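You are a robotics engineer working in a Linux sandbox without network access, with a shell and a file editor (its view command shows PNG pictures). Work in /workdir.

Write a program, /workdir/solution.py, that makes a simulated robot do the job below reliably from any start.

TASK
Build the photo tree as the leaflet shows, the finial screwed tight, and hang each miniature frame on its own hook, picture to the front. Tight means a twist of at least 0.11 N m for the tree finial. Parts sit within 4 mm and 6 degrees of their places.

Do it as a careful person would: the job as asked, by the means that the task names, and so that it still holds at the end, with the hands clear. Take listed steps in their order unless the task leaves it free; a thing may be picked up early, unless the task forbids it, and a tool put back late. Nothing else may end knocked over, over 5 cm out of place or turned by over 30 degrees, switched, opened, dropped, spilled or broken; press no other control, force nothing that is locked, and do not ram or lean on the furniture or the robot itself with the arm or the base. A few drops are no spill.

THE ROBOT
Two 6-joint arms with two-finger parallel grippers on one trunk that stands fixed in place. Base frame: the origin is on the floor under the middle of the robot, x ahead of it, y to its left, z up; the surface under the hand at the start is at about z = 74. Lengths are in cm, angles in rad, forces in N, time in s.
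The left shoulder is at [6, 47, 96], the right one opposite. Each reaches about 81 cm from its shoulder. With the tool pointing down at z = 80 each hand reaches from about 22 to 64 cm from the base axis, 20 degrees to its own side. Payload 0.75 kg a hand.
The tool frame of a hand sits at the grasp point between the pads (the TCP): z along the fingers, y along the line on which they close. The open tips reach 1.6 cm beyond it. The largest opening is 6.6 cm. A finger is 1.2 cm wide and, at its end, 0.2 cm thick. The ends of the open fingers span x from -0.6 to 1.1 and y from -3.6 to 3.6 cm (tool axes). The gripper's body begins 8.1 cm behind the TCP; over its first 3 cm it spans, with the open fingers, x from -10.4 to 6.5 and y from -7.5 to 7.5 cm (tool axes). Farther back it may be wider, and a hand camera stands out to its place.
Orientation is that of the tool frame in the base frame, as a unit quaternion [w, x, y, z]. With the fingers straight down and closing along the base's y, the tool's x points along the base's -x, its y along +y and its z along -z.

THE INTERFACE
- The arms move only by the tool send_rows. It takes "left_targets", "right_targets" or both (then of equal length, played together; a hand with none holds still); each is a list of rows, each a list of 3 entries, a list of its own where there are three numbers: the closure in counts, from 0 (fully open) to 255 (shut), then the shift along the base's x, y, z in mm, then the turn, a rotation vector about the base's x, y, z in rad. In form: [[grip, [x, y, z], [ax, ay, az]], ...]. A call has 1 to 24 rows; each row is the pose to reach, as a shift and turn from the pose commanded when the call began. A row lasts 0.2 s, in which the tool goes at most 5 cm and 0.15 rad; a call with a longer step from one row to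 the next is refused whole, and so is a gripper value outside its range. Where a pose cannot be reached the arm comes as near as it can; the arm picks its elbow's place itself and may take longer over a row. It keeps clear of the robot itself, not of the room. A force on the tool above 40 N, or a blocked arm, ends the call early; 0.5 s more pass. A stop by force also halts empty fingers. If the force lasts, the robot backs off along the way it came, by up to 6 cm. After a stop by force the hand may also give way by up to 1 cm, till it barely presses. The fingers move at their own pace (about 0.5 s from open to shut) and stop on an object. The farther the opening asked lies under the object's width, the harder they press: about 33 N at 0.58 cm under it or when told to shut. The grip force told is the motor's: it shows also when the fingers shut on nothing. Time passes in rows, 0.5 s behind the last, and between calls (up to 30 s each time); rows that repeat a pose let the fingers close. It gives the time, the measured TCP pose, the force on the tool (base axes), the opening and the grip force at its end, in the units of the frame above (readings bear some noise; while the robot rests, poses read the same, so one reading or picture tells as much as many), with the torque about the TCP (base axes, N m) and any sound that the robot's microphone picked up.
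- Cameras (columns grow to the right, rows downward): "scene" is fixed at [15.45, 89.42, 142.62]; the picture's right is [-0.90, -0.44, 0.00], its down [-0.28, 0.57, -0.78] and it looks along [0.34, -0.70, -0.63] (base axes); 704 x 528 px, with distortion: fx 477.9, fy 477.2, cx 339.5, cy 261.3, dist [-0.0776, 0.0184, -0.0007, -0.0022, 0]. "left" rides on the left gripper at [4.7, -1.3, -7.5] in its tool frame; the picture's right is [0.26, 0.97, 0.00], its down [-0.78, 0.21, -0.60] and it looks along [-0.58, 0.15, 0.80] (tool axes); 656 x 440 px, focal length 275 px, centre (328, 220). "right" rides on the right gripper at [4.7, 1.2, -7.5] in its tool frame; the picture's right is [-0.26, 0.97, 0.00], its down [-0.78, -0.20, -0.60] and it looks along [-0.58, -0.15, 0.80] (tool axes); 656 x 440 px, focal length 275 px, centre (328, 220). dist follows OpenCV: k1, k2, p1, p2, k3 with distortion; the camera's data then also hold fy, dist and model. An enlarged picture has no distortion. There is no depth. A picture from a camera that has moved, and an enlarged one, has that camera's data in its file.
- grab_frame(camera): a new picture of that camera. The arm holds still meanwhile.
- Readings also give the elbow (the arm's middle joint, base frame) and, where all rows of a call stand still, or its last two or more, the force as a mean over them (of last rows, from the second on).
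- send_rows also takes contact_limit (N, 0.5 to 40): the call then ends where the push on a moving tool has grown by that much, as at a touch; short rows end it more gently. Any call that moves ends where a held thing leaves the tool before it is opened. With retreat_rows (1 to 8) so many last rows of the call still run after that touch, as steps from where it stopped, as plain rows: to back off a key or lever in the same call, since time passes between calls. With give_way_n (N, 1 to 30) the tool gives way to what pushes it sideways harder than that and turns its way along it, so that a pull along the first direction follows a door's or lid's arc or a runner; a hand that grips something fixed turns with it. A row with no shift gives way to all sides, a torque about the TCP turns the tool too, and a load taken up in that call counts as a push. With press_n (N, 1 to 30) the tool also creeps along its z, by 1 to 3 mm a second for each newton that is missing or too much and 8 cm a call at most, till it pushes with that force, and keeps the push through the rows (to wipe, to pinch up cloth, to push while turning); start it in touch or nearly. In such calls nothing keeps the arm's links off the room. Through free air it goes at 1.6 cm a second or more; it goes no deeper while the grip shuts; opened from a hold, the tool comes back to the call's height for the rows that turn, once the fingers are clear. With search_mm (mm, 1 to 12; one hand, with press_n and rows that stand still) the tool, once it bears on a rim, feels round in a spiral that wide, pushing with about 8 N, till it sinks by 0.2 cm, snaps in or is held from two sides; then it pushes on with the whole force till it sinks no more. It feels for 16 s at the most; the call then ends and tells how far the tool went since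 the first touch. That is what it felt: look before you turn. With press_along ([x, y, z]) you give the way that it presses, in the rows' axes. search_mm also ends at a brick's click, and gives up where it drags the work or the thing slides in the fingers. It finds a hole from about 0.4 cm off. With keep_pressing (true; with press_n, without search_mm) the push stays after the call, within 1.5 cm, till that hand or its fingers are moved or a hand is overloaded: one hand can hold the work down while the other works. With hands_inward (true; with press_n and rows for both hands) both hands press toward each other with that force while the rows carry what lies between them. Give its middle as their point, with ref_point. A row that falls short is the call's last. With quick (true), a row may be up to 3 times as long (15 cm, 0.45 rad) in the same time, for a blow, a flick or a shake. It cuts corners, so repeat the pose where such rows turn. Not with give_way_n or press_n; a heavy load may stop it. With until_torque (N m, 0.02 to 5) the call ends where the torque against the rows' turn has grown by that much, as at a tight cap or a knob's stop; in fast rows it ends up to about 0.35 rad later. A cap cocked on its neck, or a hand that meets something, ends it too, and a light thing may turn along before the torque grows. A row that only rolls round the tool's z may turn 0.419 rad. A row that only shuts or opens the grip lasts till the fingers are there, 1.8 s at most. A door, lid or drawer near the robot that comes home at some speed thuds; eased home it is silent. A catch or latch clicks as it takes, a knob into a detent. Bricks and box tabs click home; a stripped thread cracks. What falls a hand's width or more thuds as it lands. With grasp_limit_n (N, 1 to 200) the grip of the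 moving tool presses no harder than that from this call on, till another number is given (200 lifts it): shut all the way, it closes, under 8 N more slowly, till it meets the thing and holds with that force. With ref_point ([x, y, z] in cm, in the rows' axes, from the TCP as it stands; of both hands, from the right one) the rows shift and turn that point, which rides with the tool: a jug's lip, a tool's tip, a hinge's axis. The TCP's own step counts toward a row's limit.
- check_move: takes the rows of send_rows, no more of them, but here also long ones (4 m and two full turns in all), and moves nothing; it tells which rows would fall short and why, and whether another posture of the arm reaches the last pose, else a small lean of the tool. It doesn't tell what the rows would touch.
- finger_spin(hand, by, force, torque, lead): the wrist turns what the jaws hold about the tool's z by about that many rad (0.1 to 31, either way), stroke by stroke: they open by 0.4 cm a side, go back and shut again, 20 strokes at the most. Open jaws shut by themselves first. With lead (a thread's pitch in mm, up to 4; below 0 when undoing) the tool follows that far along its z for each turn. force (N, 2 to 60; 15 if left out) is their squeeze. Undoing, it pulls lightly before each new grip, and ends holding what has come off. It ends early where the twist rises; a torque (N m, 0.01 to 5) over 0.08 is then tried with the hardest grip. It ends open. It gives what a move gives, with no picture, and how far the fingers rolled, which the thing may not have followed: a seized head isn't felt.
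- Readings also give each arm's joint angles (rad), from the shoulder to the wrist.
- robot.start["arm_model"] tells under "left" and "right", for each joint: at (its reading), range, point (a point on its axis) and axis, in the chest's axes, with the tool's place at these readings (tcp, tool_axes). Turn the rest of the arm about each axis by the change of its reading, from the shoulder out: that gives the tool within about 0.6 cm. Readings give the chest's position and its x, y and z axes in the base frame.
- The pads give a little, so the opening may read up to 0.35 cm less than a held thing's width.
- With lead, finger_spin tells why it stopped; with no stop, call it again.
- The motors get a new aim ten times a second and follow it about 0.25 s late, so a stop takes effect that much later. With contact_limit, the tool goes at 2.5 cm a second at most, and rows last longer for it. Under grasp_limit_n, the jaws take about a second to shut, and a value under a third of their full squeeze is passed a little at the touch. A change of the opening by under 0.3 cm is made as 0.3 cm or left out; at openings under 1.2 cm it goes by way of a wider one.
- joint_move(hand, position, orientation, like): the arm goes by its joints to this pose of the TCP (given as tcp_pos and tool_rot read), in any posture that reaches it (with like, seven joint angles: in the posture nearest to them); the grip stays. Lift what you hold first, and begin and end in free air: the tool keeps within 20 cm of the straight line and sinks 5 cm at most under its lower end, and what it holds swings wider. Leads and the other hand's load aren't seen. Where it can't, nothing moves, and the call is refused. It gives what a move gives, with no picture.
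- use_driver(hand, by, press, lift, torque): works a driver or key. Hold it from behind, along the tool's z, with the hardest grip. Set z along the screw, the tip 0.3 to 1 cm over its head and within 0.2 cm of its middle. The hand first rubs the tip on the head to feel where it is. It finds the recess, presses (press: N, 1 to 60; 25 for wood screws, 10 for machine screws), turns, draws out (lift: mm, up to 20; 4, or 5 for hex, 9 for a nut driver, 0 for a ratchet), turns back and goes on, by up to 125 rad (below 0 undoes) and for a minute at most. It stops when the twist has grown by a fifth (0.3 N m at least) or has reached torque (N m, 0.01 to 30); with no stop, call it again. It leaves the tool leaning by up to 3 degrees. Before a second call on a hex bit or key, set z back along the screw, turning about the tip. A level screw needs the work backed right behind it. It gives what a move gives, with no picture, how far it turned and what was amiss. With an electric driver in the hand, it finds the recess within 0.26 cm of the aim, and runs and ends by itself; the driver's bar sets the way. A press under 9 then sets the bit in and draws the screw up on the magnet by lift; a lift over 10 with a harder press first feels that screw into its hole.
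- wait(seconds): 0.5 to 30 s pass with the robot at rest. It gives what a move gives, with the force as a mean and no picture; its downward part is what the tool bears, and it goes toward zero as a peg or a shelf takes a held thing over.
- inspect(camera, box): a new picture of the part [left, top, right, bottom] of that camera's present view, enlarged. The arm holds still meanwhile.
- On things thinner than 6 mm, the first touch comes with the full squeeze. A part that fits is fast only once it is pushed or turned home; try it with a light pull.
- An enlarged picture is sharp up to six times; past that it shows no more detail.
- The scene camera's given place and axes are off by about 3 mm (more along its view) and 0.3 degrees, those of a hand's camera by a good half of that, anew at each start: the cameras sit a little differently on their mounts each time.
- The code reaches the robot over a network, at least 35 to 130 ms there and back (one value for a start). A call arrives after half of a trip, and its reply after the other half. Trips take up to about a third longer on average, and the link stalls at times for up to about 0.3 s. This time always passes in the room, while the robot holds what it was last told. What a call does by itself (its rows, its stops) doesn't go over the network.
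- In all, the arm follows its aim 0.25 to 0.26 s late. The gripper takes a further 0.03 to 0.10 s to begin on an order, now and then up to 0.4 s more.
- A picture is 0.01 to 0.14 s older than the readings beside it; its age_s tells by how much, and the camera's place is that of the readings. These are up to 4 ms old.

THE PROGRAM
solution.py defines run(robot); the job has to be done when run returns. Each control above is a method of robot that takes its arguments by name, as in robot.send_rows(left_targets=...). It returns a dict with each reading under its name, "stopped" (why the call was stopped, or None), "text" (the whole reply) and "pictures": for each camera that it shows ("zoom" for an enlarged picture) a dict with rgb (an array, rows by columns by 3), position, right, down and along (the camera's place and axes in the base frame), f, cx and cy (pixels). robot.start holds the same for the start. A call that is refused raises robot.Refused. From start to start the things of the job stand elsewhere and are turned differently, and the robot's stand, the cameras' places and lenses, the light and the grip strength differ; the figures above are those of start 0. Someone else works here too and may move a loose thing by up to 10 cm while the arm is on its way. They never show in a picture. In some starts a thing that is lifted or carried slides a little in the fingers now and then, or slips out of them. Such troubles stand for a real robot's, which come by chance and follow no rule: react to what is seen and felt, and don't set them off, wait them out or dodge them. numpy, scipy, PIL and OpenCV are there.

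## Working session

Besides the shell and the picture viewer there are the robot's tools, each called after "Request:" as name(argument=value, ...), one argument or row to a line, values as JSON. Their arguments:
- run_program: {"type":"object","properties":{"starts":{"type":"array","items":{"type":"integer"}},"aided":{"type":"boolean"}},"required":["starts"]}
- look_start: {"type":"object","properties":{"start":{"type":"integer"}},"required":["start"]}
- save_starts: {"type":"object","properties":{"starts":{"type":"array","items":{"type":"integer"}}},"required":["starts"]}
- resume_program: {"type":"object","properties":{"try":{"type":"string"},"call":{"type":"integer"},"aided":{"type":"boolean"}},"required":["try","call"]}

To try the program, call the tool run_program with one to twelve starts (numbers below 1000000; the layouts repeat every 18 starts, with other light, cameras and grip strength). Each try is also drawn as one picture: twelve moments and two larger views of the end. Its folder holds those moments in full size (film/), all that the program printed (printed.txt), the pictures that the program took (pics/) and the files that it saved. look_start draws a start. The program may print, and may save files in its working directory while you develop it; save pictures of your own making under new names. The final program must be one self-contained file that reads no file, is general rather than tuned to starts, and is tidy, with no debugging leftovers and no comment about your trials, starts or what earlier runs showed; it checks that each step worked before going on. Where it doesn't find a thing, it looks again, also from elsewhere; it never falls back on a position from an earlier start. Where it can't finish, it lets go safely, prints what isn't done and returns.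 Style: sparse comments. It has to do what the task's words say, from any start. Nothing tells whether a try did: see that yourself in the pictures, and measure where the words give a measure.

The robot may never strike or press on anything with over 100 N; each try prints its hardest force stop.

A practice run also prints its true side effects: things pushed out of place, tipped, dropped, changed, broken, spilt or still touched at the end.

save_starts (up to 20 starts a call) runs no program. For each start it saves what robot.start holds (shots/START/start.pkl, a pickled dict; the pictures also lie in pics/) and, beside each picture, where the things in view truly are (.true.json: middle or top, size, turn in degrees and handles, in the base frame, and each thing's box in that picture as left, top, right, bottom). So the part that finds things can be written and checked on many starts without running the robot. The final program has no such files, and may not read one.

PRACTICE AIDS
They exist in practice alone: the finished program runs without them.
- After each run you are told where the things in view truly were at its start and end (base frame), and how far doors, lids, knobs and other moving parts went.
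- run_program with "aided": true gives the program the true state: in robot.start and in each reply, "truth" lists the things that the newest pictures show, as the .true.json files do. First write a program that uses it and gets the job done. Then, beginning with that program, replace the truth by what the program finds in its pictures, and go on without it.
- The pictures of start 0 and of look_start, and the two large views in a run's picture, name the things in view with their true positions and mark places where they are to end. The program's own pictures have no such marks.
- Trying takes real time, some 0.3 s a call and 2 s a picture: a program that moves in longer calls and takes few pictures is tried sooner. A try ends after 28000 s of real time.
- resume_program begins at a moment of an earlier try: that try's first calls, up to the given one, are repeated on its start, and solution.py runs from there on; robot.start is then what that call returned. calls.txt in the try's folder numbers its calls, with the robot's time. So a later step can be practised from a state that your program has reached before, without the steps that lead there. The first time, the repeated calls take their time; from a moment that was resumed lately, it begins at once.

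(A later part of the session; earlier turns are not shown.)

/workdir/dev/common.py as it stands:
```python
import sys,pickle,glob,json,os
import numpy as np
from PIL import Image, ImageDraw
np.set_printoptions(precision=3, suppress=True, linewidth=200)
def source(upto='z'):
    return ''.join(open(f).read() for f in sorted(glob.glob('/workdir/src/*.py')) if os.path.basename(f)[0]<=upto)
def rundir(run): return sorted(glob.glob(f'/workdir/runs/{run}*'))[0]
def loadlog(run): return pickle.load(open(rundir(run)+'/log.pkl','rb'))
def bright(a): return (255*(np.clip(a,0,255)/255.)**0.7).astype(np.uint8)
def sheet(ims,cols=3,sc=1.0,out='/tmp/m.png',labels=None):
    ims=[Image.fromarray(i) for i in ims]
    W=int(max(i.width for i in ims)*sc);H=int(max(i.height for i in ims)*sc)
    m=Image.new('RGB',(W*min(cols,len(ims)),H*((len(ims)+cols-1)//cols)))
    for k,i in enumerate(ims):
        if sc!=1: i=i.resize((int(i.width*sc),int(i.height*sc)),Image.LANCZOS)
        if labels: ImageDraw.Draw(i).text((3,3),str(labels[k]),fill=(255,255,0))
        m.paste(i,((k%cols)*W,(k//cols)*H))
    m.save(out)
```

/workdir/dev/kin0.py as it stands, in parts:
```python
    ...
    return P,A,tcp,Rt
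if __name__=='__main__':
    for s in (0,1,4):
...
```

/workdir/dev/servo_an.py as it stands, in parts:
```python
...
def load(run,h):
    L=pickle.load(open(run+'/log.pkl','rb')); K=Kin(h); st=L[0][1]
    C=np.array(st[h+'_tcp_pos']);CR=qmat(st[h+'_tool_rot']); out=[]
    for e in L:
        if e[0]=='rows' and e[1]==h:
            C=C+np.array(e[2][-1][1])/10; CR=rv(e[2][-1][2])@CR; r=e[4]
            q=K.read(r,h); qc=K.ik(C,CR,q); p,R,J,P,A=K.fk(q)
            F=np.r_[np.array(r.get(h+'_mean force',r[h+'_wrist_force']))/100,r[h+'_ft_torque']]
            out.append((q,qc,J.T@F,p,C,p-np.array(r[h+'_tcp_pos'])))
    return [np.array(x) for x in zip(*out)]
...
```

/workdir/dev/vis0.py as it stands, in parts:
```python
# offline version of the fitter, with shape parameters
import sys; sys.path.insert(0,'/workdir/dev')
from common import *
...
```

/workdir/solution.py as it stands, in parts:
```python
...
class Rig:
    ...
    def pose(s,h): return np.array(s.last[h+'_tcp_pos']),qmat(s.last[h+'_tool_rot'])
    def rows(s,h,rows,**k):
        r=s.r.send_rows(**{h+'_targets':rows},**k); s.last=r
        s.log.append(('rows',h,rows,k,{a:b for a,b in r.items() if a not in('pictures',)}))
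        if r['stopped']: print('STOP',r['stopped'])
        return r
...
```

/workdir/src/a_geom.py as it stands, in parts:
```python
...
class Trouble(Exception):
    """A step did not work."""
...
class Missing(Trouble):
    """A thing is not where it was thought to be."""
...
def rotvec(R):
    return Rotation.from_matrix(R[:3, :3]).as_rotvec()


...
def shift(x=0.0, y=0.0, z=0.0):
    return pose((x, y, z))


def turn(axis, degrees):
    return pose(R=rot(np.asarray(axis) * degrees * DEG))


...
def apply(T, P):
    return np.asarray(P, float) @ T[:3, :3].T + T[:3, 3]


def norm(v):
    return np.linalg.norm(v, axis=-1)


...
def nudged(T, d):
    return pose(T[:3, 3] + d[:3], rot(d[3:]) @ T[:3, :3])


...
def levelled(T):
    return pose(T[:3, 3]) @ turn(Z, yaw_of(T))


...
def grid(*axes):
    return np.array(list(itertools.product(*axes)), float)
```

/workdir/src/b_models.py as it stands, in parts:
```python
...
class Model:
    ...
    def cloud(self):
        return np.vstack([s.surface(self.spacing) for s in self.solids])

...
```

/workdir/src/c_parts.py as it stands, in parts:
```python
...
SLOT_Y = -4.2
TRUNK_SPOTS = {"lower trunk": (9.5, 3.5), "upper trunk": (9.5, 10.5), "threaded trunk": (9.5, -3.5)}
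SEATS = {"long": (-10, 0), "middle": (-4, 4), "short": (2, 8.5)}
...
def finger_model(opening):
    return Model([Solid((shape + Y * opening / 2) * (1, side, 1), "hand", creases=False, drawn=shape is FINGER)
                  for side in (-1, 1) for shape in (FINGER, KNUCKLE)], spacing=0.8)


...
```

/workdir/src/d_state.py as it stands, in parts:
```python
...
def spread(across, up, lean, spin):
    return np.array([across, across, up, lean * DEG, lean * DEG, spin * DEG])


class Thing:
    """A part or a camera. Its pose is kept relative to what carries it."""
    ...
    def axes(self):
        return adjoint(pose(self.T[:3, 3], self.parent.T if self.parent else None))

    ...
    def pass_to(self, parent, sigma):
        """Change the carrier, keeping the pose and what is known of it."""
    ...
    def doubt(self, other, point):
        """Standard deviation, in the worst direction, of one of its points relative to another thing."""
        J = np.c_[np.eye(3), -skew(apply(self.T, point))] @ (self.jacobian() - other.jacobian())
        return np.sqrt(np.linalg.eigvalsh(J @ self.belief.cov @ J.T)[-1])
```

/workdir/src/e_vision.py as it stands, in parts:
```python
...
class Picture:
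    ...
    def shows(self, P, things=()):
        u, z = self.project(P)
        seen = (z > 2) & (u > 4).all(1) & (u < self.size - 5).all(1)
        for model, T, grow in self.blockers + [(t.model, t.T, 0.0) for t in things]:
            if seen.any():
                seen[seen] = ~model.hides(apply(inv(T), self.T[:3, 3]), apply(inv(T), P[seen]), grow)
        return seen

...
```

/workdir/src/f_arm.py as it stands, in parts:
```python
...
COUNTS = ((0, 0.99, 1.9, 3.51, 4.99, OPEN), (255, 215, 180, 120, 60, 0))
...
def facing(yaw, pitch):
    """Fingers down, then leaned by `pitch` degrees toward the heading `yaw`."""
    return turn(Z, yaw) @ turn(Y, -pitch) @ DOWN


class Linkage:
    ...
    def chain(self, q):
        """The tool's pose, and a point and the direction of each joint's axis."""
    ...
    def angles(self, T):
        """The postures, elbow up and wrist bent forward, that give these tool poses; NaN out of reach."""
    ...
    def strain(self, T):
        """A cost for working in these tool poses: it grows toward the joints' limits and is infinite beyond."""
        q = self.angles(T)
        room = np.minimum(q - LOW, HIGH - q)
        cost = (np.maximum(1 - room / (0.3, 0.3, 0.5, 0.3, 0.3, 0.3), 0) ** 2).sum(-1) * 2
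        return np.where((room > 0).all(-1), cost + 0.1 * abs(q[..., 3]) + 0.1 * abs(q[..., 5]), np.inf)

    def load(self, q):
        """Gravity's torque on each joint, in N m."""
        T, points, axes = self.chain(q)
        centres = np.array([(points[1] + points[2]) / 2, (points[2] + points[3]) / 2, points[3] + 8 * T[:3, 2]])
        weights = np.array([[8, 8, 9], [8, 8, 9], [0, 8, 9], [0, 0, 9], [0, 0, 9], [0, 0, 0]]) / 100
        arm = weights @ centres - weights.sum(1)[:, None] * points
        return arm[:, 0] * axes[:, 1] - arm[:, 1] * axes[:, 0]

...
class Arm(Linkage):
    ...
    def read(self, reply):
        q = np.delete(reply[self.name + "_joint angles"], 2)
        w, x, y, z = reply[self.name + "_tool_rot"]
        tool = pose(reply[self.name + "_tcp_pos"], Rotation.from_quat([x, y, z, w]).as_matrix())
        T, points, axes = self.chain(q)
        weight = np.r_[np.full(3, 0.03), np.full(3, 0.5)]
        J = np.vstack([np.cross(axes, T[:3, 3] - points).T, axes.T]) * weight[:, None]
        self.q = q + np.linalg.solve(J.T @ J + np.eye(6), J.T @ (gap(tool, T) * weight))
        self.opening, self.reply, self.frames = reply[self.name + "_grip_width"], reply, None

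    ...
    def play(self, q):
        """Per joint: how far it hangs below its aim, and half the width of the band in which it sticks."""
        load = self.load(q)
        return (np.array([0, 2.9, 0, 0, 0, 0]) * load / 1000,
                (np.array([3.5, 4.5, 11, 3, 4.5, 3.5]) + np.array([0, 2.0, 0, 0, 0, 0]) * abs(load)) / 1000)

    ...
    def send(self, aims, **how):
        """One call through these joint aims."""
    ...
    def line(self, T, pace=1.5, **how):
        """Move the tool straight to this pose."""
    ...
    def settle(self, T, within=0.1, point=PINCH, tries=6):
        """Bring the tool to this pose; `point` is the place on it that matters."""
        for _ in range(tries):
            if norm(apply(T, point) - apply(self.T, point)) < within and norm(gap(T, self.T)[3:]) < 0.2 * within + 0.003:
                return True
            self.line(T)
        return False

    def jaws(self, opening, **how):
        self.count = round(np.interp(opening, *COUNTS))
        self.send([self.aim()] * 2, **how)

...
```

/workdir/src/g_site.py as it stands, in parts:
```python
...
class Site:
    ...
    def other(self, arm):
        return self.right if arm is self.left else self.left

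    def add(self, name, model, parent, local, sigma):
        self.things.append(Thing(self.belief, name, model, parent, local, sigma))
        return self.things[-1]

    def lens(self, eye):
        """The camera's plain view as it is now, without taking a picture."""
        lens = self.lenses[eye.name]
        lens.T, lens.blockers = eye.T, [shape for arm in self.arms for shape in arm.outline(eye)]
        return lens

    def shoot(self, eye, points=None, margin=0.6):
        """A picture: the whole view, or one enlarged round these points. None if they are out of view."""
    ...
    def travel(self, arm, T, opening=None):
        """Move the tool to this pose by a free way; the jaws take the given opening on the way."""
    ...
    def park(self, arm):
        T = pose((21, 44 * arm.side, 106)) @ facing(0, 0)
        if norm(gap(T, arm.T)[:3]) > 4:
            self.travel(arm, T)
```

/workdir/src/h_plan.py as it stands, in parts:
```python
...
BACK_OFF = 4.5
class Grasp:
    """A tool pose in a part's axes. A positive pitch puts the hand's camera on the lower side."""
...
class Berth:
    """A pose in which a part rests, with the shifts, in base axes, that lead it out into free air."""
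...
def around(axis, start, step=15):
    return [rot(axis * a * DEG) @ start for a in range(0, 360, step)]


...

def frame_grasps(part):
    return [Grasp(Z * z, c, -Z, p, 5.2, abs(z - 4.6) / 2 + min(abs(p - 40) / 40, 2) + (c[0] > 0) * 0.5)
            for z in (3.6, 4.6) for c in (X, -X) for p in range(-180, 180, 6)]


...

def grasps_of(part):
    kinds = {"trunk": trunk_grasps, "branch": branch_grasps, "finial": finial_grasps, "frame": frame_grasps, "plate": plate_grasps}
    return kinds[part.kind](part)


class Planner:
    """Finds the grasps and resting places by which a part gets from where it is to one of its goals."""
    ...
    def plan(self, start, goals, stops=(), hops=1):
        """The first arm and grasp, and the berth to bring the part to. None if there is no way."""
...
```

```bash
cd /workdir; python3 - <<'E'
s=open('src/h_plan.py').read()
a=s.index('def frame_grasps'); b=s.index('def grasps_of')
s=s[:a]+'''def edge_grasps(height, width, cost):
    return [Grasp(Z * height, -way * X, -Z, way * p, width, cost + min(abs(p - 40) / 40, 2) + (way < 0) * 0.5)
            for way in (1, -1) for p in range(-180, 180, 6)]


def frame_grasps(part):
    return edge_grasps(4.6, 5.2, 0) + edge_grasps(3.6, 5.2, 0.5)


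def plate_grasps(part):
    faces = [Grasp((x, 0, 2.15), c, -Z, p, 0.36, 1.5) for x in (-2, 0, 2) for c in (Y, -Y) for p in range(-45, 46, 15)]
    return edge_grasps(2.05, 6.0, 0) + faces


'''+s[b:]
open('src/h_plan.py','w').write(s)
s=open('src/g_site.py').read()
s=s.replace('''    def add(self, name, model, parent, local, sigma):
        self.things.append(Thing(self.belief, name, model, parent, local, sigma))
        return self.things[-1]''','''    def add(self, kind, name, model, parent, local, sigma):
        thing = Thing(self.belief, name, model, parent, local, sigma)
        thing.kind = kind
        self.things.append(thing)
        return thing''')
open('src/g_site.py','w').write(s)
E
cat > src/j_job.py <<'E'
# ---------------------------------------------------------------- handling

class Handler(Finder):
    """Takes parts and sets them down, watching them as it does."""

    def watch(self, arm, *regions, scene=True):
        """Measure from where the arm is: the whole view, then each (thing, points) region enlarged."""
        seen = self.look(arm.camera)
        for thing, points in regions:
            seen.update(self.look(arm.camera, apply(thing.T, points)))
        if scene:
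            P = np.vstack([apply(thing.T, points) for thing, points in regions])
            if self.lens(self.scene).shows(P).mean() > 0.3:
                self.look(self.scene, P)
        return seen

    def confirm(self, arm, part, grasp):
        centre = apply(grasp.T, PINCH)
        near = part.model.cloud[norm(part.model.cloud - centre) < 4.5]
        seen = self.watch(arm, (part, near))
        note("confirm", part.name, f"{seen[part].match.mean() if part in seen else -1:.2f} doubt {part.doubt(arm, centre):.2f}")  #D
        if part not in seen or seen[part].match.mean() < 0.4:
            raise Missing(part)

    def grip(self, arm, part, grasp):
        """Close the hand on a part where it rests."""
        self.travel(arm, part.T @ grasp.T @ shift(z=-BACK_OFF), grasp.wide)
        self.confirm(arm, part, grasp)
        arm.settle(part.T @ grasp.T @ shift(z=-2.2), 0.2, tries=2)
        self.confirm(arm, part, grasp)
        arm.settle(part.T @ grasp.T, 0.08)
        note("grip miss", np.round(gap(arm.T, part.T @ grasp.T) / spread(0.1, 0.1, 1, 1), 1))  #D
        arm.jaws(0)
        note("gripped", part.name, arm.opening, grasp.width)  #D
        if not -0.4 < arm.opening - grasp.width < 0.3:
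            self.let_go(arm, grasp.wide)
            raise Missing(part)

    def take(self, arm, part, grasp, berth):
        before = part.T
        self.grip(arm, part, grasp)
        part.pass_to(arm, spread(0.1, 0.1, 1.5, 1.5))
        arm.held, arm.grasp = part, grasp
        tool = arm.T
        for T in berth.way:
            arm.line(pose(T[:3, 3] - berth.T[:3, 3]) @ tool, 0.8)
        local = part.local
        seen = self.watch(arm, (part, part.model.points))
        note("in hand", part.name, f"{seen[part].match.mean() if part in seen else -1:.2f}", np.round(gap(part.local, local) / spread(0.1, 0.1, 1, 1), 1))  #D

    def let_go(self, arm, opening):
        arm.jaws(opening)
        arm.held = None
        arm.line(arm.T @ shift(z=-BACK_OFF))

    def leave(self, arm, parent, local, sigma):
        part = arm.held
        part.put(parent, local, sigma)
        self.let_go(arm, arm.grasp.wide)

    def insert(self, arm, owner, seat, depth, sink=None):
        """Slide the held part down onto or into `owner`, till it has the pose `seat` in the owner's axes."""
        part = arm.held

        def tool(height):
            return owner.T @ shift(z=height) @ seat @ inv(part.local)

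        def offset():
            return gap(inv(owner.T) @ part.T, seat)

        mouth = part.model.cloud[norm(part.model.cloud) < 3.2]
        around_seat = owner.model.cloud[norm(owner.model.cloud - seat[:3, 3]) < 3.2]
        both = lambda: np.vstack([mouth, apply(inv(part.T) @ owner.T, around_seat)])
        self.travel(arm, tool(depth + 2.0))
        self.watch(arm, (part, both()))
        for attempt in range(4):
            arm.settle(tool(depth + 0.4), 0.1, part.local[:3, 3], 3)
            note("hover", np.round(offset() / spread(0.1, 0.1, 1, 1), 1))  #D
            self.watch(arm, (part, both()))
            note("seen ", np.round(offset() / spread(0.1, 0.1, 1, 1), 1), f"doubt {part.doubt(owner, 0 * Z):.3f}")  #D
            arm.settle(tool(depth + 0.2), 0.04, part.local[:3, 3], 8)
            note("ready", np.round(offset() / spread(0.1, 0.1, 1, 1), 1))  #D
            stalled = 0
            while stalled < 2:
                height = offset()[2]
                arm.line(tool(height - 0.4), 0.4, touching=True)
                stalled = stalled + 1 if height - offset()[2] < 0.12 else 0
                note("  down", np.round(offset() / spread(0.1, 0.1, 1, 1), 1), arm.reply[arm.name + "_wrist_force"], np.round((arm.slack / arm.play(arm.q)[1]), 1))  #D
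                if offset()[2] < -0.3:
                    break
            if offset()[2] < (sink or 0.3):
                return
            arm.line(tool(depth + 0.5))
        raise Trouble(f"the {part.name} does not go in")


# ---------------------------------------------------------------- the job

class Job(Handler):

    def bring(self, part, goals):
        """Get the part into a hand that can put it at one of the goals. Returns that arm and goal."""
        for _ in range(8):
            holder = next((arm for arm in self.arms if arm.held is part), None)
            start = None if holder else self.berth_of(part)
            planner = Planner(self, part, holder)
            found = planner.plan(start, goals) or planner.plan(start, goals, self.stops_for(part), 4)
            if not found:
                raise Trouble(f"no way to handle the {part.name}")
            arm, grasp, berth = found
            note("plan", part.name, arm.name, "goal" if berth in goals else np.round(berth.T[:3, 3], 1), np.round(grasp.T[:3, 2], 2))  #D
            if not holder:
                self.park(self.other(arm))
                self.take(arm, part, grasp, start)
            elif berth in goals:
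                return arm, berth
            else:
                self.set_down(arm, berth)
        raise Trouble(f"the {part.name} does not get to its place")

    def berth_of(self, part):
        return Berth(part.T, [Z * 3.0])

    def stops_for(self, part):
        return []

    def stack(self, part, owner, height, depth):
        seats = [shift(z=height) @ turn(Z, a) for a in ((0, 90, 180, 270) if part.kind == "trunk" else (0,))]
        goals = [Berth(owner.T @ seat, [Z * (depth + 2.0)]) for seat in seats]
        arm, goal = self.bring(part, goals)
        self.insert(arm, owner, seats[goals.index(goal)], depth)
        self.leave(arm, owner, shift(z=height), spread(0.05, 0.15, 1.5, 3))
        seen = self.watch(arm, (part, part.model.points))
        note("seated", part.name, f"{seen[part].match.mean() if part in seen else -1:.2f}", np.round(gap(part.local, shift(z=height)) / spread(0.1, 0.1, 1, 1), 1))  #D

    def drag_foot(self, x, y):
        foot = self.foot
        goal = pose((x, y, TABLE), foot.T)
        grasps = [Grasp(Z * 3.0, c, -Z, p, 0.9, abs(p) / 30) for c in around(Z, X, 90) for p in range(-40, 41, 10)]
        cost, arm, grasp = min(((g.cost + a.strain(foot.T @ g.T) + a.strain(goal @ g.T), a, g) for a in self.arms for g in grasps), key=lambda o: o[0])
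        self.park(self.other(arm))
        self.grip(arm, foot, grasp)
        foot.pass_to(arm, spread(0.1, 0.01, 0.1, 1))
        for _ in range(3):
            arm.line(pose(np.r_[goal[:2, 3] - foot.T[:2, 3], 0]) @ pose((0, 0, TABLE - foot.T[2, 3])) @ arm.T, 0.8, touching=True)
            note("drag", np.round(gap(foot.T, goal) / spread(0.1, 0.1, 1, 1), 1), arm.reply[arm.name + "_wrist_force"])  #D
            if norm(goal[:2, 3] - foot.T[:2, 3]) < 0.6:
                break
        arm.slack_off()
        foot.put(None, pose(np.r_[foot.T[:2, 3], TABLE], levelled(foot.T)), spread(0.4, 0.03, 0.05, 3))
        self.let_go(arm, grasp.wide)
        self.watch(arm, (foot, foot.model.points))
        note("foot", np.round(gap(foot.T, goal) / spread(0.1, 0.1, 1, 1), 1))  #D

    def build(self):
        p = self.parts
        self.survey()
        self.drag_foot(*self.foot_place())
        self.stack(p["lower trunk"], self.foot, FOOT_TOP, 1.6)
        self.stack(p["long"], p["lower trunk"], TRUNK_TOP, 2.8)
        self.stack(p["upper trunk"], p["lower trunk"], TRUNK_TOP + HUB_TOP, 1.6)
        self.stack(p["middle"], p["upper trunk"], TRUNK_TOP, 2.8)
        self.stack(p["threaded trunk"], p["upper trunk"], TRUNK_TOP + HUB_TOP, 1.6)
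        self.stack(p["short"], p["threaded trunk"], TRUNK_TOP, 2.2)

    def foot_place(self):
        return 36, 3


def run(robot):
    Job(robot).build()
E
python3 - <<'E'
s=open('/workdir/src/f_arm.py').read()
s=s.replace('''    def jaws(self''','''    def slack_off(self):
        """Stop pushing: no joint is left aiming beyond its play."""
        band = self.play(self.q)[1]
        self.send([self.aim() - self.slack + np.clip(self.slack, -0.5 * band, 0.5 * band)])

    def jaws(self''')
open('/workdir/src/f_arm.py','w').write(s)
E
cat > src/i_find.py <<'E'
# ---------------------------------------------------------------- finding things

class Finder(Site):
    def __init__(self, robot):
        super().__init__(robot)
        self.parts = {}

    def calibrate(self, arm, target):
        for yaw, pitch, opening in ((-20 * arm.side, -10, OPEN), (-70 * arm.side, 10, 2.0)):
            R = facing(yaw, pitch)
            self.travel(arm, pose(target - 17 * (R @ arm.camera.local)[:3, 2] + Z * 3, R), opening)
            picture = self.shoot(arm.camera)
            fit(self.belief, picture, self.things, self.things)
            arm.fingers.model = finger_model(arm.opening)
            picture = self.shoot(arm.camera, apply(arm.T, grid([0.3], (-opening / 2 - 0.8, opening / 2 + 0.8), (1.6, -1.5))))
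            picture.blockers = []
            seen = fit(self.belief, picture, [arm.fingers], [arm.fingers])
            note("fingers", f"{seen[arm.fingers].match.mean():.2f}", np.round(arm.camera.local[:3, 3], 2), np.round(arm.error[:6] * 1000))  #D
            self.look(arm.camera)

    def survey(self):
        truth = TRUTH[LAYOUT(self.robot)]
        def at(t, z): return shift(*t["centre"][:2], z) @ turn(Z, t["yaw"])
        foot = at(truth["tree foot"], TABLE)
        self.table = Thing(self.belief, "table", TABLE_TOP, None, foot @ shift(y=-25, z=0), spread(1, 0.02, 0.02, 0.5))
        self.foot = self.add("foot", "foot", FOOT, None, foot, spread(0.3, 0.02, 0.05, 1))
        bb = at(truth["threaded trunk piece"], TABLE) @ shift(-9.5, 3.5)
        bb = self.add("board", "branch board", BRANCH_BOARD, None, bb, spread(0.3, 0.02, 0.05, 1))
        fb = self.add("board", "frame board", FRAME_BOARD, None, at(truth["miniature board"], TABLE), spread(0.3, 0.02, 0.05, 1))
        p = self.parts
        for n, xy in TRUNK_SPOTS.items():
            p[n] = self.add("trunk", n, THREADED_TRUNK if n[0] == "t" else PLAIN_TRUNK, bb, shift(*xy, BOARD_TOP), spread(0.1, 0.02, 0.2, 2))
        for n, xy in zip(("purple", "red", "green", "blue", "yellow", "white"), HOLDERS):
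            p[n] = self.add("frame", n, FRAMES[n], fb, shift(*xy, BOARD_TOP), spread(0.07, 0.02, 0.5, 1))
        p["plate"] = self.add("plate", "plate", PLATE, fb, shift(*PLATE_SPOT, BOARD_TOP), spread(0.07, 0.02, 0.5, 1))
        for n in KNOTS:
            t = truth[n + " branch"]
            T = pose(t["centre"]) @ turn(Z, t["yaw"]) @ turn(X, t["tilt"]) @ pose(-BRANCHES[n].centre)
            p[n] = self.add("branch", n, BRANCHES[n], None, T, spread(0.25, 0.1, 2, 2))
        t = truth["tree finial"]
        p["finial"] = self.add("finial", "finial", FINIAL, None, pose(t["centre"]) @ shift(z=-1.5), spread(0.2, 0.05, 0.3, 0.1))
        for arm in self.arms:
            self.park(arm)
        for t in (self.foot, bb, fb):
            self.look(self.scene, apply(t.T, t.model.points), 2)
        self.calibrate(self.left, bb.T[:3, 3])
        self.calibrate(self.right, fb.T[:3, 3])


E
cat > dev/z_debug.py <<'E'


import pickle as _pk, traceback as _tb, time as _time
_LOG = []
_NOTES = []
def note(*a):
    s = f"[{len(_LOG)}] " + " ".join(str(x) for x in a)
    _NOTES.append(s)
    if _VERBOSE: print(s)
_VERBOSE = False
np.set_printoptions(precision=2, suppress=True, linewidth=200)
def LAYOUT(robot): return robot.start["_layout"] if "_layout" in robot.start else _LAYOUT
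class _Rec:
    def __init__(s, r): s._r = r; s.start = r.start; s.Refused = r.Refused
    def __getattr__(s, name):
        f = getattr(s._r, name)
        def call(**k):
            out = f(**k)
            d = dict(out)
            if d.get("pictures"): d["pictures"] = {n: {a: b for a, b in c.items() if a != "rgb"} for n, c in d["pictures"].items()}
            _LOG.append((name, k, d))
            return out
        return call
_run = run
def run(robot):
    t = _time.time()
    try:
        _run(_Rec(robot))
    except Exception:
        note(_tb.format_exc()[-1500:]); print(_tb.format_exc()[-600:])
    finally:
        _pk.dump((robot.start, _LOG), open("log.pkl", "wb"))
        open("notes.txt", "w").write("\n".join(_NOTES) + "\n")
        print("calls", len(_LOG), "wall", round(_time.time() - t), "cpu", round(_time.process_time()))
E
cat > dev/make.py <<'E'
import sys; sys.path.insert(0,'/workdir/dev')
from common import *
def truth(s):
    out={}
    for k in (s,s+18):
        for f in glob.glob(f'/workdir/shots/{k}/pics/*.true.json'):
            for t in json.load(open(f))['things']: out.setdefault(t['name'],{a:t[a] for a in('centre','yaw','tilt')})
    return out
def build(extra=''):
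    return source()+open('/workdir/dev/z_debug.py').read()+extra
if __name__=='__main__':
    extra=''
    if len(sys.argv)>1 and sys.argv[1].isdigit():
        L=int(sys.argv[1]); extra=f'\n_LAYOUT={L}\nTRUTH={{{L}:{truth(L)!r}}}\n'
    for f in sys.argv[1:]:
        if f.endswith('.py'): extra+=open(f).read()
    open('/workdir/solution.py','w').write(build(extra))
E
cat > dev/fake.py <<'E'
# an ideal robot without pictures, for trying plans offline
import sys,time; sys.path.insert(0,'/workdir/dev')
from make import *
exec(build()); TRUTH={s:truth(s) for s in range(18)}; _VERBOSE=True
class Fake:
    class Refused(Exception): pass
    def __init__(s,st):
        s.start=pickle.load(open(f'/workdir/shots/{st}/start.pkl','rb')); s.start['_layout']=st%18; s.r=dict(s.start); s.rows=0; s.calls=0
    def send_rows(s,left_targets=None,right_targets=None,**k):
        h='left' if left_targets else 'right'; rows=left_targets or right_targets; a=getattr(s.job,h); assert len(rows)<=24
        last=np.zeros(6); s.calls+=1; s.rows+=len(rows)
        for r in rows:
            d=np.r_[np.array(r[1])/10,r[2]]; assert norm((d-last)[:3])<5 and norm(rotvec(rot(d[3:])@rot(last[3:]).T))<0.15; last=d
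        aim=a.angles(nudged(a.chain(a.aim())[0],last)); sag,band=a.play(a.q); q=a.q
        for _ in range(3): sag,band=a.play(q); q=np.clip(a.q,aim+sag-0.85*band,aim+sag+0.85*band)
        T=a.chain(q)[0]; s.r=dict(s.r); s.r[h+'_joint angles']=np.insert(q,2,0); s.r[h+'_tcp_pos']=T[:3,3]; s.r[h+'_tool_rot']=np.roll(Rotation.from_matrix(T[:3,:3]).as_quat(),1)
        s.r[h+'_grip_width']=max(np.interp(rows[-1][0],COUNTS[1][::-1],COUNTS[0][::-1]),s.width if rows[-1][0]==255 else 0); s.r['stopped']=None
        return s.r
class Good:
    match=np.ones(3)
class Dry(Job):
    def look(s,*a,**k): return {t:Good for t in s.things}
    def calibrate(s,*a): pass
    def grip(s,arm,part,grasp): s.robot.width=grasp.width; Job.grip(s,arm,part,grasp)
def dry(st):
    r=Fake(st); r.job=Dry(r); t=time.time()
    try: r.job.build()
    except Trouble as e: print('TROUBLE',st,repr(e))
    print(st,'calls',r.calls,'rows',r.rows,'cpu',round(time.time()-t))
    return r.job
if __name__=='__main__':
    for st in sys.argv[1:]: dry(int(st))
E
python3 dev/fake.py 4 2>&1 | grep -v -e down -e confirm -e hover -e seen -e ready | tail -50
```

```text
[0] grip miss [-0.1  0.1  0.   0.   0.  -0.1]
[0] gripped foot 0.9 0.9
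[0] drag [ 0.  0.  0.  0. -0.  0.] [0.5, 0.0, -0.4]
[0] foot [0. 0. 0. 0. 0. 0.]
[0] plan lower trunk left goal [ 0.    0.42 -0.91]
[0] grip miss [ 0.5 -0.2 -0.5 -0.  -0.   0. ]
[0] gripped lower trunk 0.9 0.9
[0] in hand lower trunk 1.00 [0. 0. 0. 0. 0. 0.]
[0] plan lower trunk left goal [-0.    0.42 -0.91]
[0] seated lower trunk 1.00 [0. 0. 0. 0. 0. 0.]
[0] plan long left goal [ 0.  0. -1.]
[0] grip miss [ 0.   0.1  0.   0.  -0.   0. ]
[0] gripped long 2.19 2.19
[0] in hand long 1.00 [0. 0. 0. 0. 0. 0.]
[0] plan long left goal [ 0. -0. -1.]
[0] seated long 1.00 [0. 0. 0. 0. 0. 0.]
[0] plan upper trunk left goal [ 0.    0.42 -0.91]
[0] grip miss [ 0.1  0.1  0.   0.  -0.   0. ]
[0] gripped upper trunk 0.9 0.9
[0] in hand upper trunk 1.00 [0. 0. 0. 0. 0. 0.]
[0] plan upper trunk left goal [ 0.    0.42 -0.91]
[0] seated upper trunk 1.00 [0. 0. 0. 0. 0. 0.]
[0] plan middle left goal [ 0.  0. -1.]
[0] grip miss [ 0.   0.1  0.   0.  -0.   0. ]
[0] gripped middle 2.19 2.19
[0] in hand middle 1.00 [0. 0. 0. 0. 0. 0.]
[0] plan middle left goal [ 0. -0. -1.]
[0] seated middle 1.00 [0. 0. 0. 0. 0. 0.]
[0] plan threaded trunk left goal [ 0.42 -0.   -0.91]
[0] grip miss [-0.6  0.2 -0.4  0.   0.1 -0. ]
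[0] gripped threaded trunk 0.9 0.9
[0] in hand threaded trunk 1.00 [0. 0. 0. 0. 0. 0.]
[0] plan threaded trunk left goal [ 0.42 -0.   -0.91]
[0] seated threaded trunk 1.00 [0. 0. 0. 0. 0. 0.]
[0] plan short left goal [ 0.17  0.   -0.98]
[0] grip miss [ 0.1  0.1  0.   0.  -0.   0. ]
[0] gripped short 2.19 2.19
[0] in hand short 1.00 [0. 0. 0. 0. 0. 0.]
[0] plan short left goal [ 0.18 -0.   -0.98]
[0] seated short 1.00 [0. 0. 0. 0. 0. 0.]
4 calls 132 rows 615 cpu 3
```

```bash
cd /workdir; python3 dev/make.py 4
```

```text
(no output)
```

Request:
run_program(
  starts=[4],
)

```text
start 4: the program ran to its end; ended at 68 s after 51 calls; force stops 0; side effects: none; picture: runs/009_start4/film.png
truly, at the start (base frame, cm): plain trunk piece middle [49.8, 17.4, 79.1], turned -96.0 degrees; long branch middle [41.1, 36.9, 77.5], turned -6.0 degrees; plain trunk piece middle [42.8, 18.1, 79.1], turned -96.0 degrees; middle branch middle [44.5, 30.6, 77.5], turned -6.0 degrees; threaded trunk piece middle [35.8, 18.7, 78.8], turned -96.0 degrees; short branch middle [48.4, 24.1, 77.5], turned -6.0 degrees; title plate middle [33.6, -40.5, 76.0], turned -86.0 degrees; red miniature frame middle [42.1, -39.9, 78.6], turned -86.0 degrees; blue miniature frame middle [50.0, -31.0, 78.6], turned -86.0 degrees; green miniature frame middle [42.7, -48.2, 78.6], turned -86.0 degrees; yellow miniature frame middle [50.6, -39.3, 78.6], turned -86.0 degrees; white miniature frame middle [51.1, -47.6, 78.6], turned -86.0 degrees; purple miniature frame middle [41.5, -31.6, 78.6], turned -86.0 degrees; tree finial middle [27.7, 21.8, 76.1], turned 52.0 degrees; tree foot middle [45.0, -8.0, 75.8], turned -90.0 degrees; miniature board middle [41.1, -40.0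, 74.8], turned -86.0 degrees
truly, at the end (base frame, cm): plain trunk piece middle [49.8, 17.4, 79.1], turned -96.0 degrees; long branch middle [41.1, 36.9, 77.5], turned -6.0 degrees; plain trunk piece middle [42.8, 18.1, 79.1], turned -96.0 degrees; middle branch middle [44.5, 30.6, 77.5], turned -6.0 degrees; threaded trunk piece middle [35.8, 18.7, 78.8], turned -96.0 degrees; short branch middle [48.4, 24.1, 77.5], turned -6.0 degrees; title plate middle [33.6, -40.5, 76.0], turned -86.0 degrees; red miniature frame middle [42.1, -39.9, 78.6], turned -86.0 degrees; blue miniature frame middle [50.0, -31.0, 78.6], turned -86.0 degrees; green miniature frame middle [42.7, -48.2, 78.6], turned -86.0 degrees; yellow miniature frame middle [50.6, -39.3, 78.6], turned -86.0 degrees; white miniature frame middle [51.1, -47.6, 78.6], turned -86.0 degrees; purple miniature frame middle [41.5, -31.6, 78.6], turned -86.0 degrees; tree finial middle [27.7, 21.8, 76.1], turned 52.0 degrees; branch board middle [40.2, 27.9, 75.4], turned -96.0 degrees; tree foot middle [34.9, 2.9, 75.8], turned -89.0 degrees
^^^^^^^^^
  File "solution.py", line 1276, in stack
    arm, goal = self.bring(part, goals)
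                ~~~~~~~~~~^^^^^^^^^^^^^
  File "solution.py", line 1260, in bring
    self.take(arm, part, grasp, start)
    ~~~~~~~~~^^^^^^^^^^^^^^^^^^^^^^^^^
  File "solution.py", line 1187, in take
    self.grip(arm, part, grasp)
    ~~~~~~~~~^^^^^^^^^^^^^^^^^^
  File "solution.py", line 1174, in grip
    self.confirm(arm, part, grasp)
    ~~~~~~~~~~~~^^^^^^^^^^^^^^^^^^
  File "solution.py", line 1169, in confirm
    raise Missing(part)
<run_path>.Missing: <<run_path>.Thing object at 0x7f4c61685e50>

calls 51 wall 49 cpu 6
```

View /tmp/m.png

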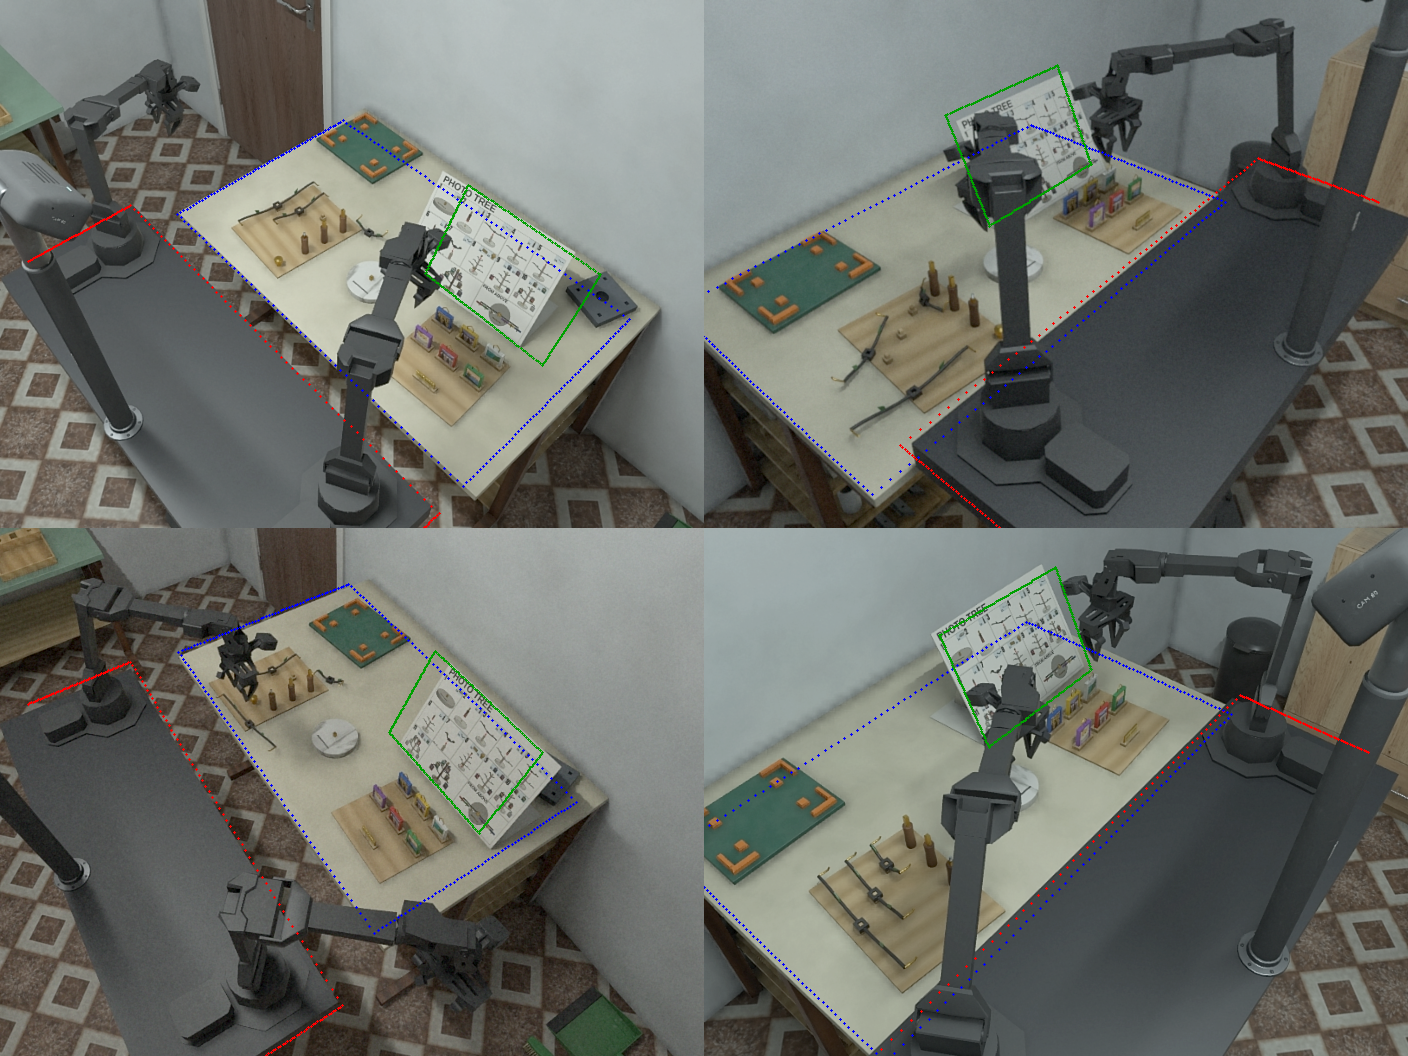

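```bash
cd /workdir; python3 - <<'E'
s=open('dev/replay.py').read()
s=s.replace("s.n=0; s.stop=stop","s.n=0; s.stop=stop\n        s.files=iter(sorted((f for f in glob.glob(s.dir+'/pics/*.png') if int(os.path.basename(f).split('_')[0])),key=lambda f:int(os.path.basename(f).split('_')[0])))")
s=s.replace("Image.open(f'{s.dir}/pics/{s.n:03d}_{n}.png')","Image.open(next(s.files))")
open('dev/replay.py','w').write(s)
E
ls runs/009_start4/pics/*.png | wc -l; python3 -c "
import pickle; s,L=pickle.load(open('runs/009_start4/log.pkl','rb')); print(sum(len(d.get('pictures') or {}) for n,k,d in L)); print(L[40][2]['text'])"; python3 dev/replay.py 009 44-51
```

```text
29
26
t: 52.5
left_tcp_pos: [21.05, 43.58, 106.48]
left_tool_rot: [-0.014, 0.017, 1.0, -0.008]
left_wrist_force: [3.3, 0.0, -0.4]
left_ft_torque: [-0.03, -0.05, -0.03]
left_grip_width: 2.03
left_grip_force: 0.1
left_joint angles: [0.195, -0.667, 0.0, 2.131, 0.023, 1.705, 0.162]
left_elbow: [-7.59, 49.7, 123.29]
right_tcp_pos: [35.19, 2.97, 77.93]
right_tool_rot: [-0.036, 0.707, -0.704, -0.056]
right_wrist_force: [-15.6, -16.5, 2.5]
right_ft_torque: [-0.09, 0.1, -0.05]
right_grip_width: 0.88
right_grip_force: 29.6
right_joint angles: [1.011, 0.955, 0.0, 0.981, 0.103, 1.112, -0.607]
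right_elbow: [20.9, -23.28, 108.51]
right joints allow a turn about the tool's z of: [3.665, -2.443]
chest position: [-0.01, 0.01, 96.0]
chest axes: [[1.0, 0.0, 0.0001], [0.0, 1.0, 0.0], [-0.0001, 0.0, 1.0]]
TROUBLE Missing(<Thing object at 0x7fd532065950>)
```

View /tmp/m.png

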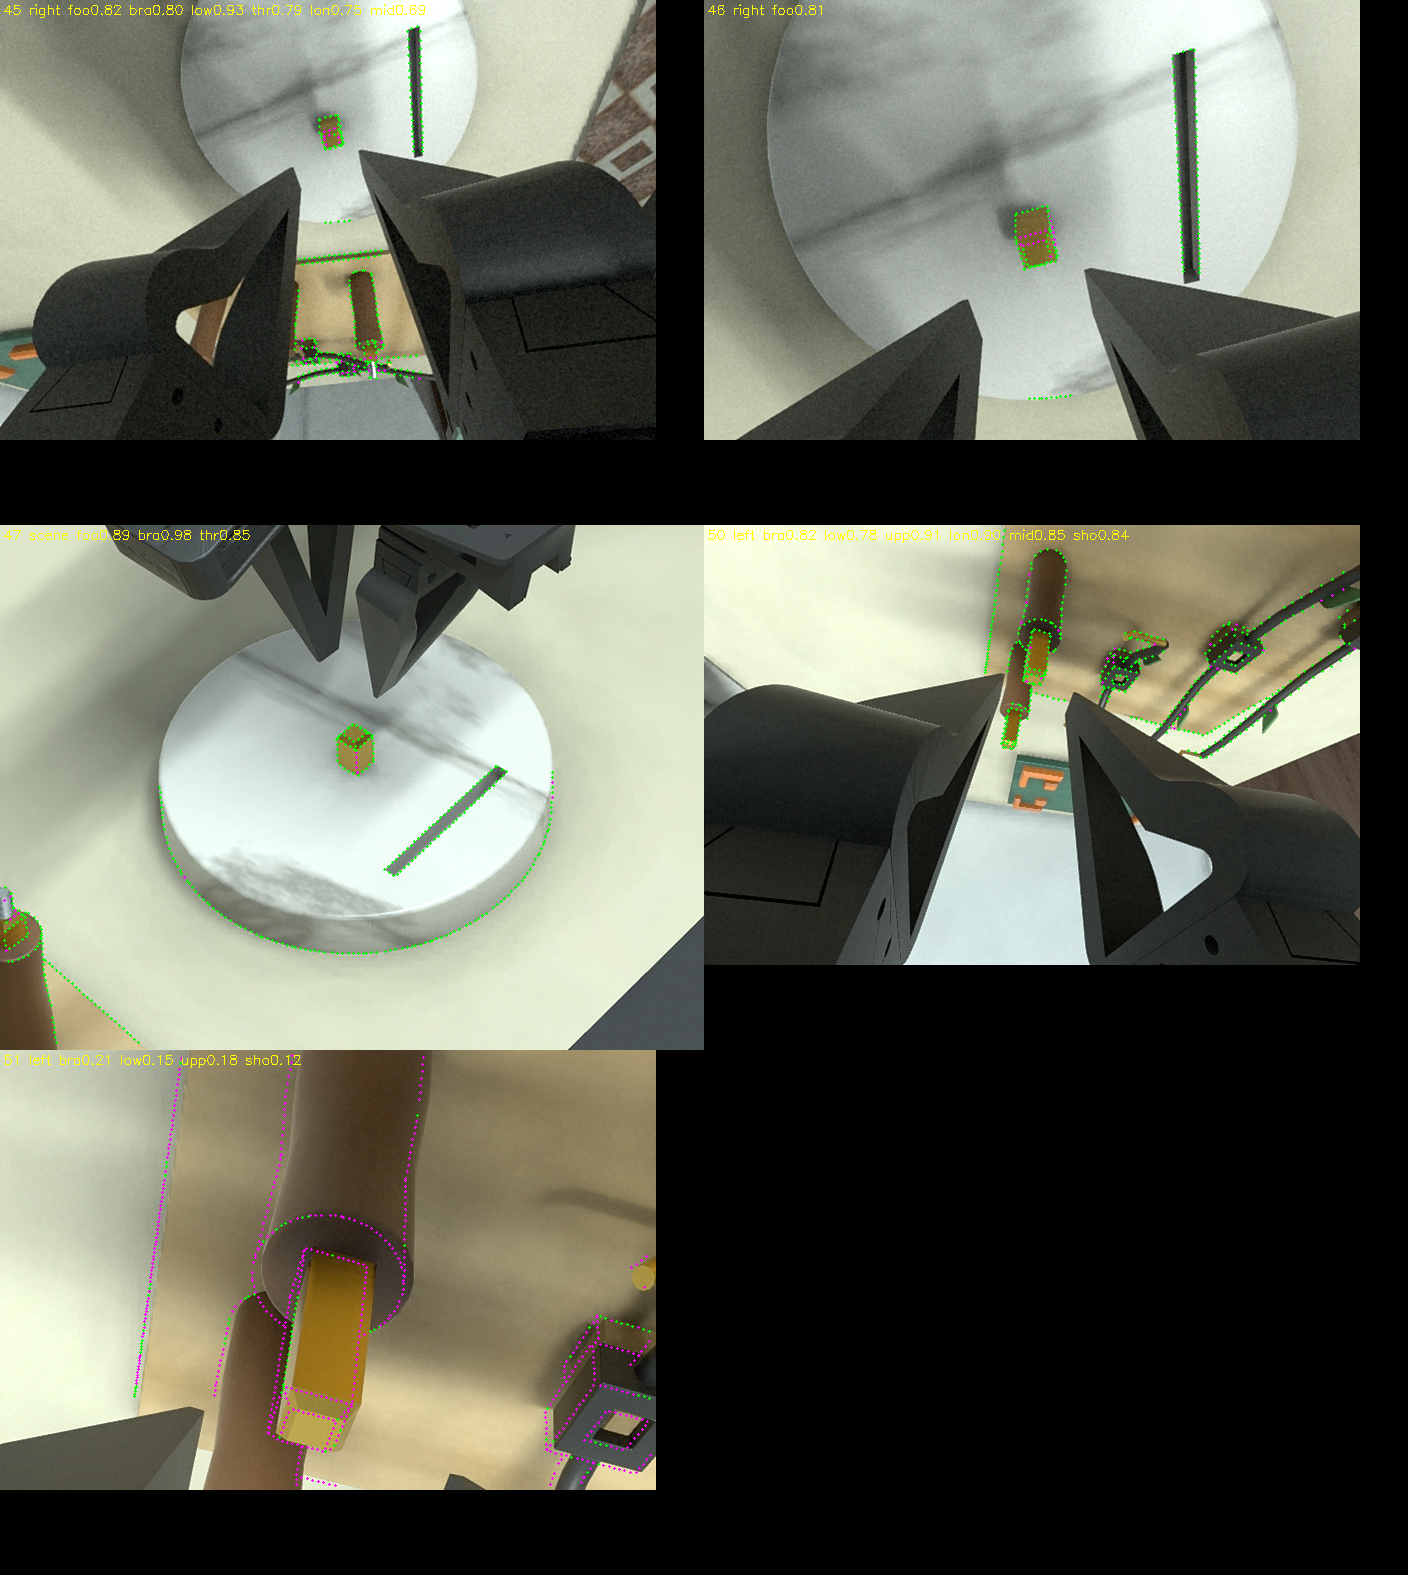

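```bash
cd /workdir; cat > /tmp/t4.py <<'E'
import sys; sys.path.insert(0,'/workdir/dev')
from replay import *
G=load(sys.argv[1]); Arm=G['Arm']; send=Arm.send; lo,hi=int(sys.argv[2]),int(sys.argv[3])
np.set_printoptions(precision=1,suppress=True,linewidth=200,formatter={'float':lambda x:f'{x:6.1f}'})
def spy(self,aims,**k):
    q=self.q; a=self.aim(); send(self,aims,**k); n=len(G['_LOG'])
    if lo<=n<=hi: print(n,self.name[0],len(aims),'daim',np.clip((aims[-1]-a)*1000,-999,999),'dq',np.clip((self.q-q)*1000,-999,999),'slack',self.slack*1000,'band2',round(self.play(self.q)[1][1]*1000))
Arm.send=spy
replay(sys.argv[1],stop=hi,G=G)
s,L=loadlog(sys.argv[1])
print([k for k in L[49][2]])
for i in (48,49,50): 
    d=L[i][2]; print(L[i][0],d.get('t'),d.get('left_tcp_pos'),d.get('left_joint angles'),[(c['position'],c['along'],c['age_s']) for c in (d.get('pictures') or {}).values()])
E
python3 /tmp/t4.py 009 1 51
```

```text
1 l 19 daim [-813.3 -999.0  999.0    0.0    8.6 -810.7] dq [-805.7 -999.0  999.0   -0.4    3.3 -799.1] slack [  -7.7  -10.9    1.3    0.4    5.2  -11.6] band2 6
2 r 10 daim [-176.9 -684.4  467.8   -4.1  228.2 -173.8] dq [-181.5 -676.6  455.5   -3.4  225.1 -173.9] slack [   4.6  -20.0   12.4   -0.7    3.0    0.1] band2 6
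6 l 12 daim [ 402.5  800.6 -263.5   46.6 -402.2   31.8] dq [ 394.6  791.0 -245.1   45.3 -395.9   24.2] slack [   4.4   16.3   -7.3    1.6   -1.8    4.1] band2 15
10 l 12 daim [-424.0 -207.5  392.7  185.9 -396.3 -999.0] dq [-427.5 -184.9  379.3  198.0 -392.7 -999.0] slack [   7.0  -11.6    2.3   -9.1   -8.1   11.1] band2 12
14 r 10 daim [  73.3  660.6  -84.5  -14.2 -435.9 -280.0] dq [  68.4  640.0  -58.6   -9.5 -435.1 -290.0] slack [   1.4   24.3  -14.9   -7.8    3.7    6.5] band2 13
18 r 13 daim [-517.8  -27.2  176.8  253.0 -285.7 -999.0] dq [-511.6   -0.9  160.3  248.3 -278.7 -999.0] slack [  -2.7  -13.8    5.6    1.6  -11.6   -5.8] band2 13
22 l 14 daim [  15.3 -584.1 -175.1 -215.2  828.4  999.0] dq [  24.5 -581.3 -164.5 -220.2  818.4  999.0] slack [ -12.8  -23.4    0.5    8.0    5.5    0.4] band2 6
23 r 20 daim [ 980.2  820.2 -999.0  -71.2  147.6  691.5] dq [ 972.7  800.5 -999.0  -74.9  139.6  690.6] slack [   4.0   20.9   -9.6    6.7    3.6   -2.6] band2 22
27 r 3 daim [  -6.8   37.8   -4.5   14.4  -42.7  -15.7] dq [  -2.3   36.5   -6.3    9.1  -34.9  -13.5] slack [  -1.0   23.9   -9.2    2.2   -3.3    1.3] band2 23
28 r 2 daim [   8.6    1.6   22.0    0.0    0.0   10.6] dq [   3.8    2.2   11.5    4.7   -7.3    6.8] slack [   1.3   21.9   -0.5   -1.7    2.8    0.4] band2 22
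32 r 3 daim [   3.8   45.4  -41.5   -3.3  -34.0   -8.1] dq [   2.5   44.8  -29.3    0.2  -22.2   -6.8] slack [   4.8   23.4   -1.1   -5.2   -8.9    2.3] band2 23
33 r 2 daim [   1.4    1.0   28.5   -2.5   -5.4   10.1] dq [   2.4    1.7   15.8    0.0  -14.1    8.1] slack [   2.5   21.9    1.7   -7.6    4.2   -1.5] band2 23
34 r 3 daim [  -7.4  -42.8  -28.0   -2.4   17.0  -11.0] dq [  -4.8    0.7  -20.8   -3.0   16.9   -7.1] slack [   0.9  -20.6    3.8   -7.0   -4.5   -0.4] band2 23
35 r 2 daim [  10.4   -1.3   33.4    0.0  -16.7    9.0] dq [   6.7   -1.7   22.9   -0.2  -13.5    3.7] slack [   0.2  -20.4   -0.5   -2.8    1.3    1.8] band2 23
36 r 2 daim [  -9.3   42.2  -30.2    0.0   13.4    0.0] dq [  -4.6   -0.4  -12.3   -2.0    1.1    2.2] slack [  -1.2   20.0   -6.9   -0.8    7.7    1.3] band2 23
37 r 2 daim [   8.3    0.7   22.8    6.3    3.9   -7.7] dq [   6.8    0.6    7.5   -1.7    7.2    0.1] slack [  -2.0   20.1    4.3    7.2    1.1   -6.6] band2 23
38 r 2 daim [   0.0    0.0    0.0    0.0    0.0    0.0] dq [  -2.1    1.2   -0.4   -1.0    4.2   -2.1] slack [   5.6   18.9   11.4    8.2    0.3   -4.4] band2 23
39 r 19 daim [ 260.7   93.5 -208.6  -51.5   65.9  295.8] dq [ 239.0   97.9 -189.3  -62.1   62.7  279.0] slack [  27.3   15.8   -7.9   18.8    3.5   12.4] band2 24
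40 r 5 daim [  31.4  -37.2   -7.0  -26.2    4.9   33.8] dq [  52.5    1.9  -15.7  -11.8   15.2   47.0] slack [   6.2  -23.1    0.8    4.4   -6.8   -0.8] band2 24
41 r 5 daim [ -28.8   44.9  -10.8    2.8    0.0  -23.0] dq [  -8.6    7.3   -2.9    8.7   -3.0  -15.1] slack [ -14.0   14.5   -7.1   -1.5   -3.8   -8.7] band2 24
42 r 1 daim [  12.3   -2.7    1.6    0.0    1.5    7.0] dq [  -0.1   -0.1   -0.1   -0.6   -0.2    0.8] slack [  -1.6   12.0   -5.4   -0.9   -2.1   -2.5] band2 24
43 r 2 daim [   0.0    0.0    0.0    0.0    0.0    0.0] dq [   0.1   -0.1    0.1   -1.4    0.3    2.3] slack [  -1.7   12.1   -5.5    0.5   -2.4   -4.9] band2 24
44 r 4 daim [  -7.1 -122.7   37.4   -4.3   75.2    0.0] dq [ -10.2  -88.2   23.5   -5.0   67.4   -2.1] slack [   1.4  -22.9    8.5    1.2    5.4   -2.8] band2 23
48 r 21 daim [-812.5 -999.0  999.0  -76.2  514.9  805.1] dq [-777.2 -999.0  999.0  -88.9  518.5  832.9] slack [ -38.9  -14.3   14.3    9.7    0.9  -30.6] band2 6
49 l 17 daim [ 596.2  961.4 -242.8 -452.4 -999.0  836.7] dq [ 598.6  950.7 -239.2 -458.0 -999.0  849.6] slack [   1.1   19.9  -14.6    2.6   -7.3   -9.4] band2 17
TROUBLE Missing(<Thing object at 0x7fadfd101950>)
['stopped', 'text', 'taken', 'pictures']
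send_rows 67.0 [41.05, 19.2, 87.34] [0.792, 0.29, 0.0, 1.899, -0.435, 0.702, 1.009] []
grab_frame None None None [(array([  33.7,   18.4,   92.3]), array([   0.9,    0.1,   -0.5]), 0.089)]
inspect None None None [(array([  33.7,   18.3,   92.4]), array([   0.9,    0.1,   -0.5]), 0.107)]
```

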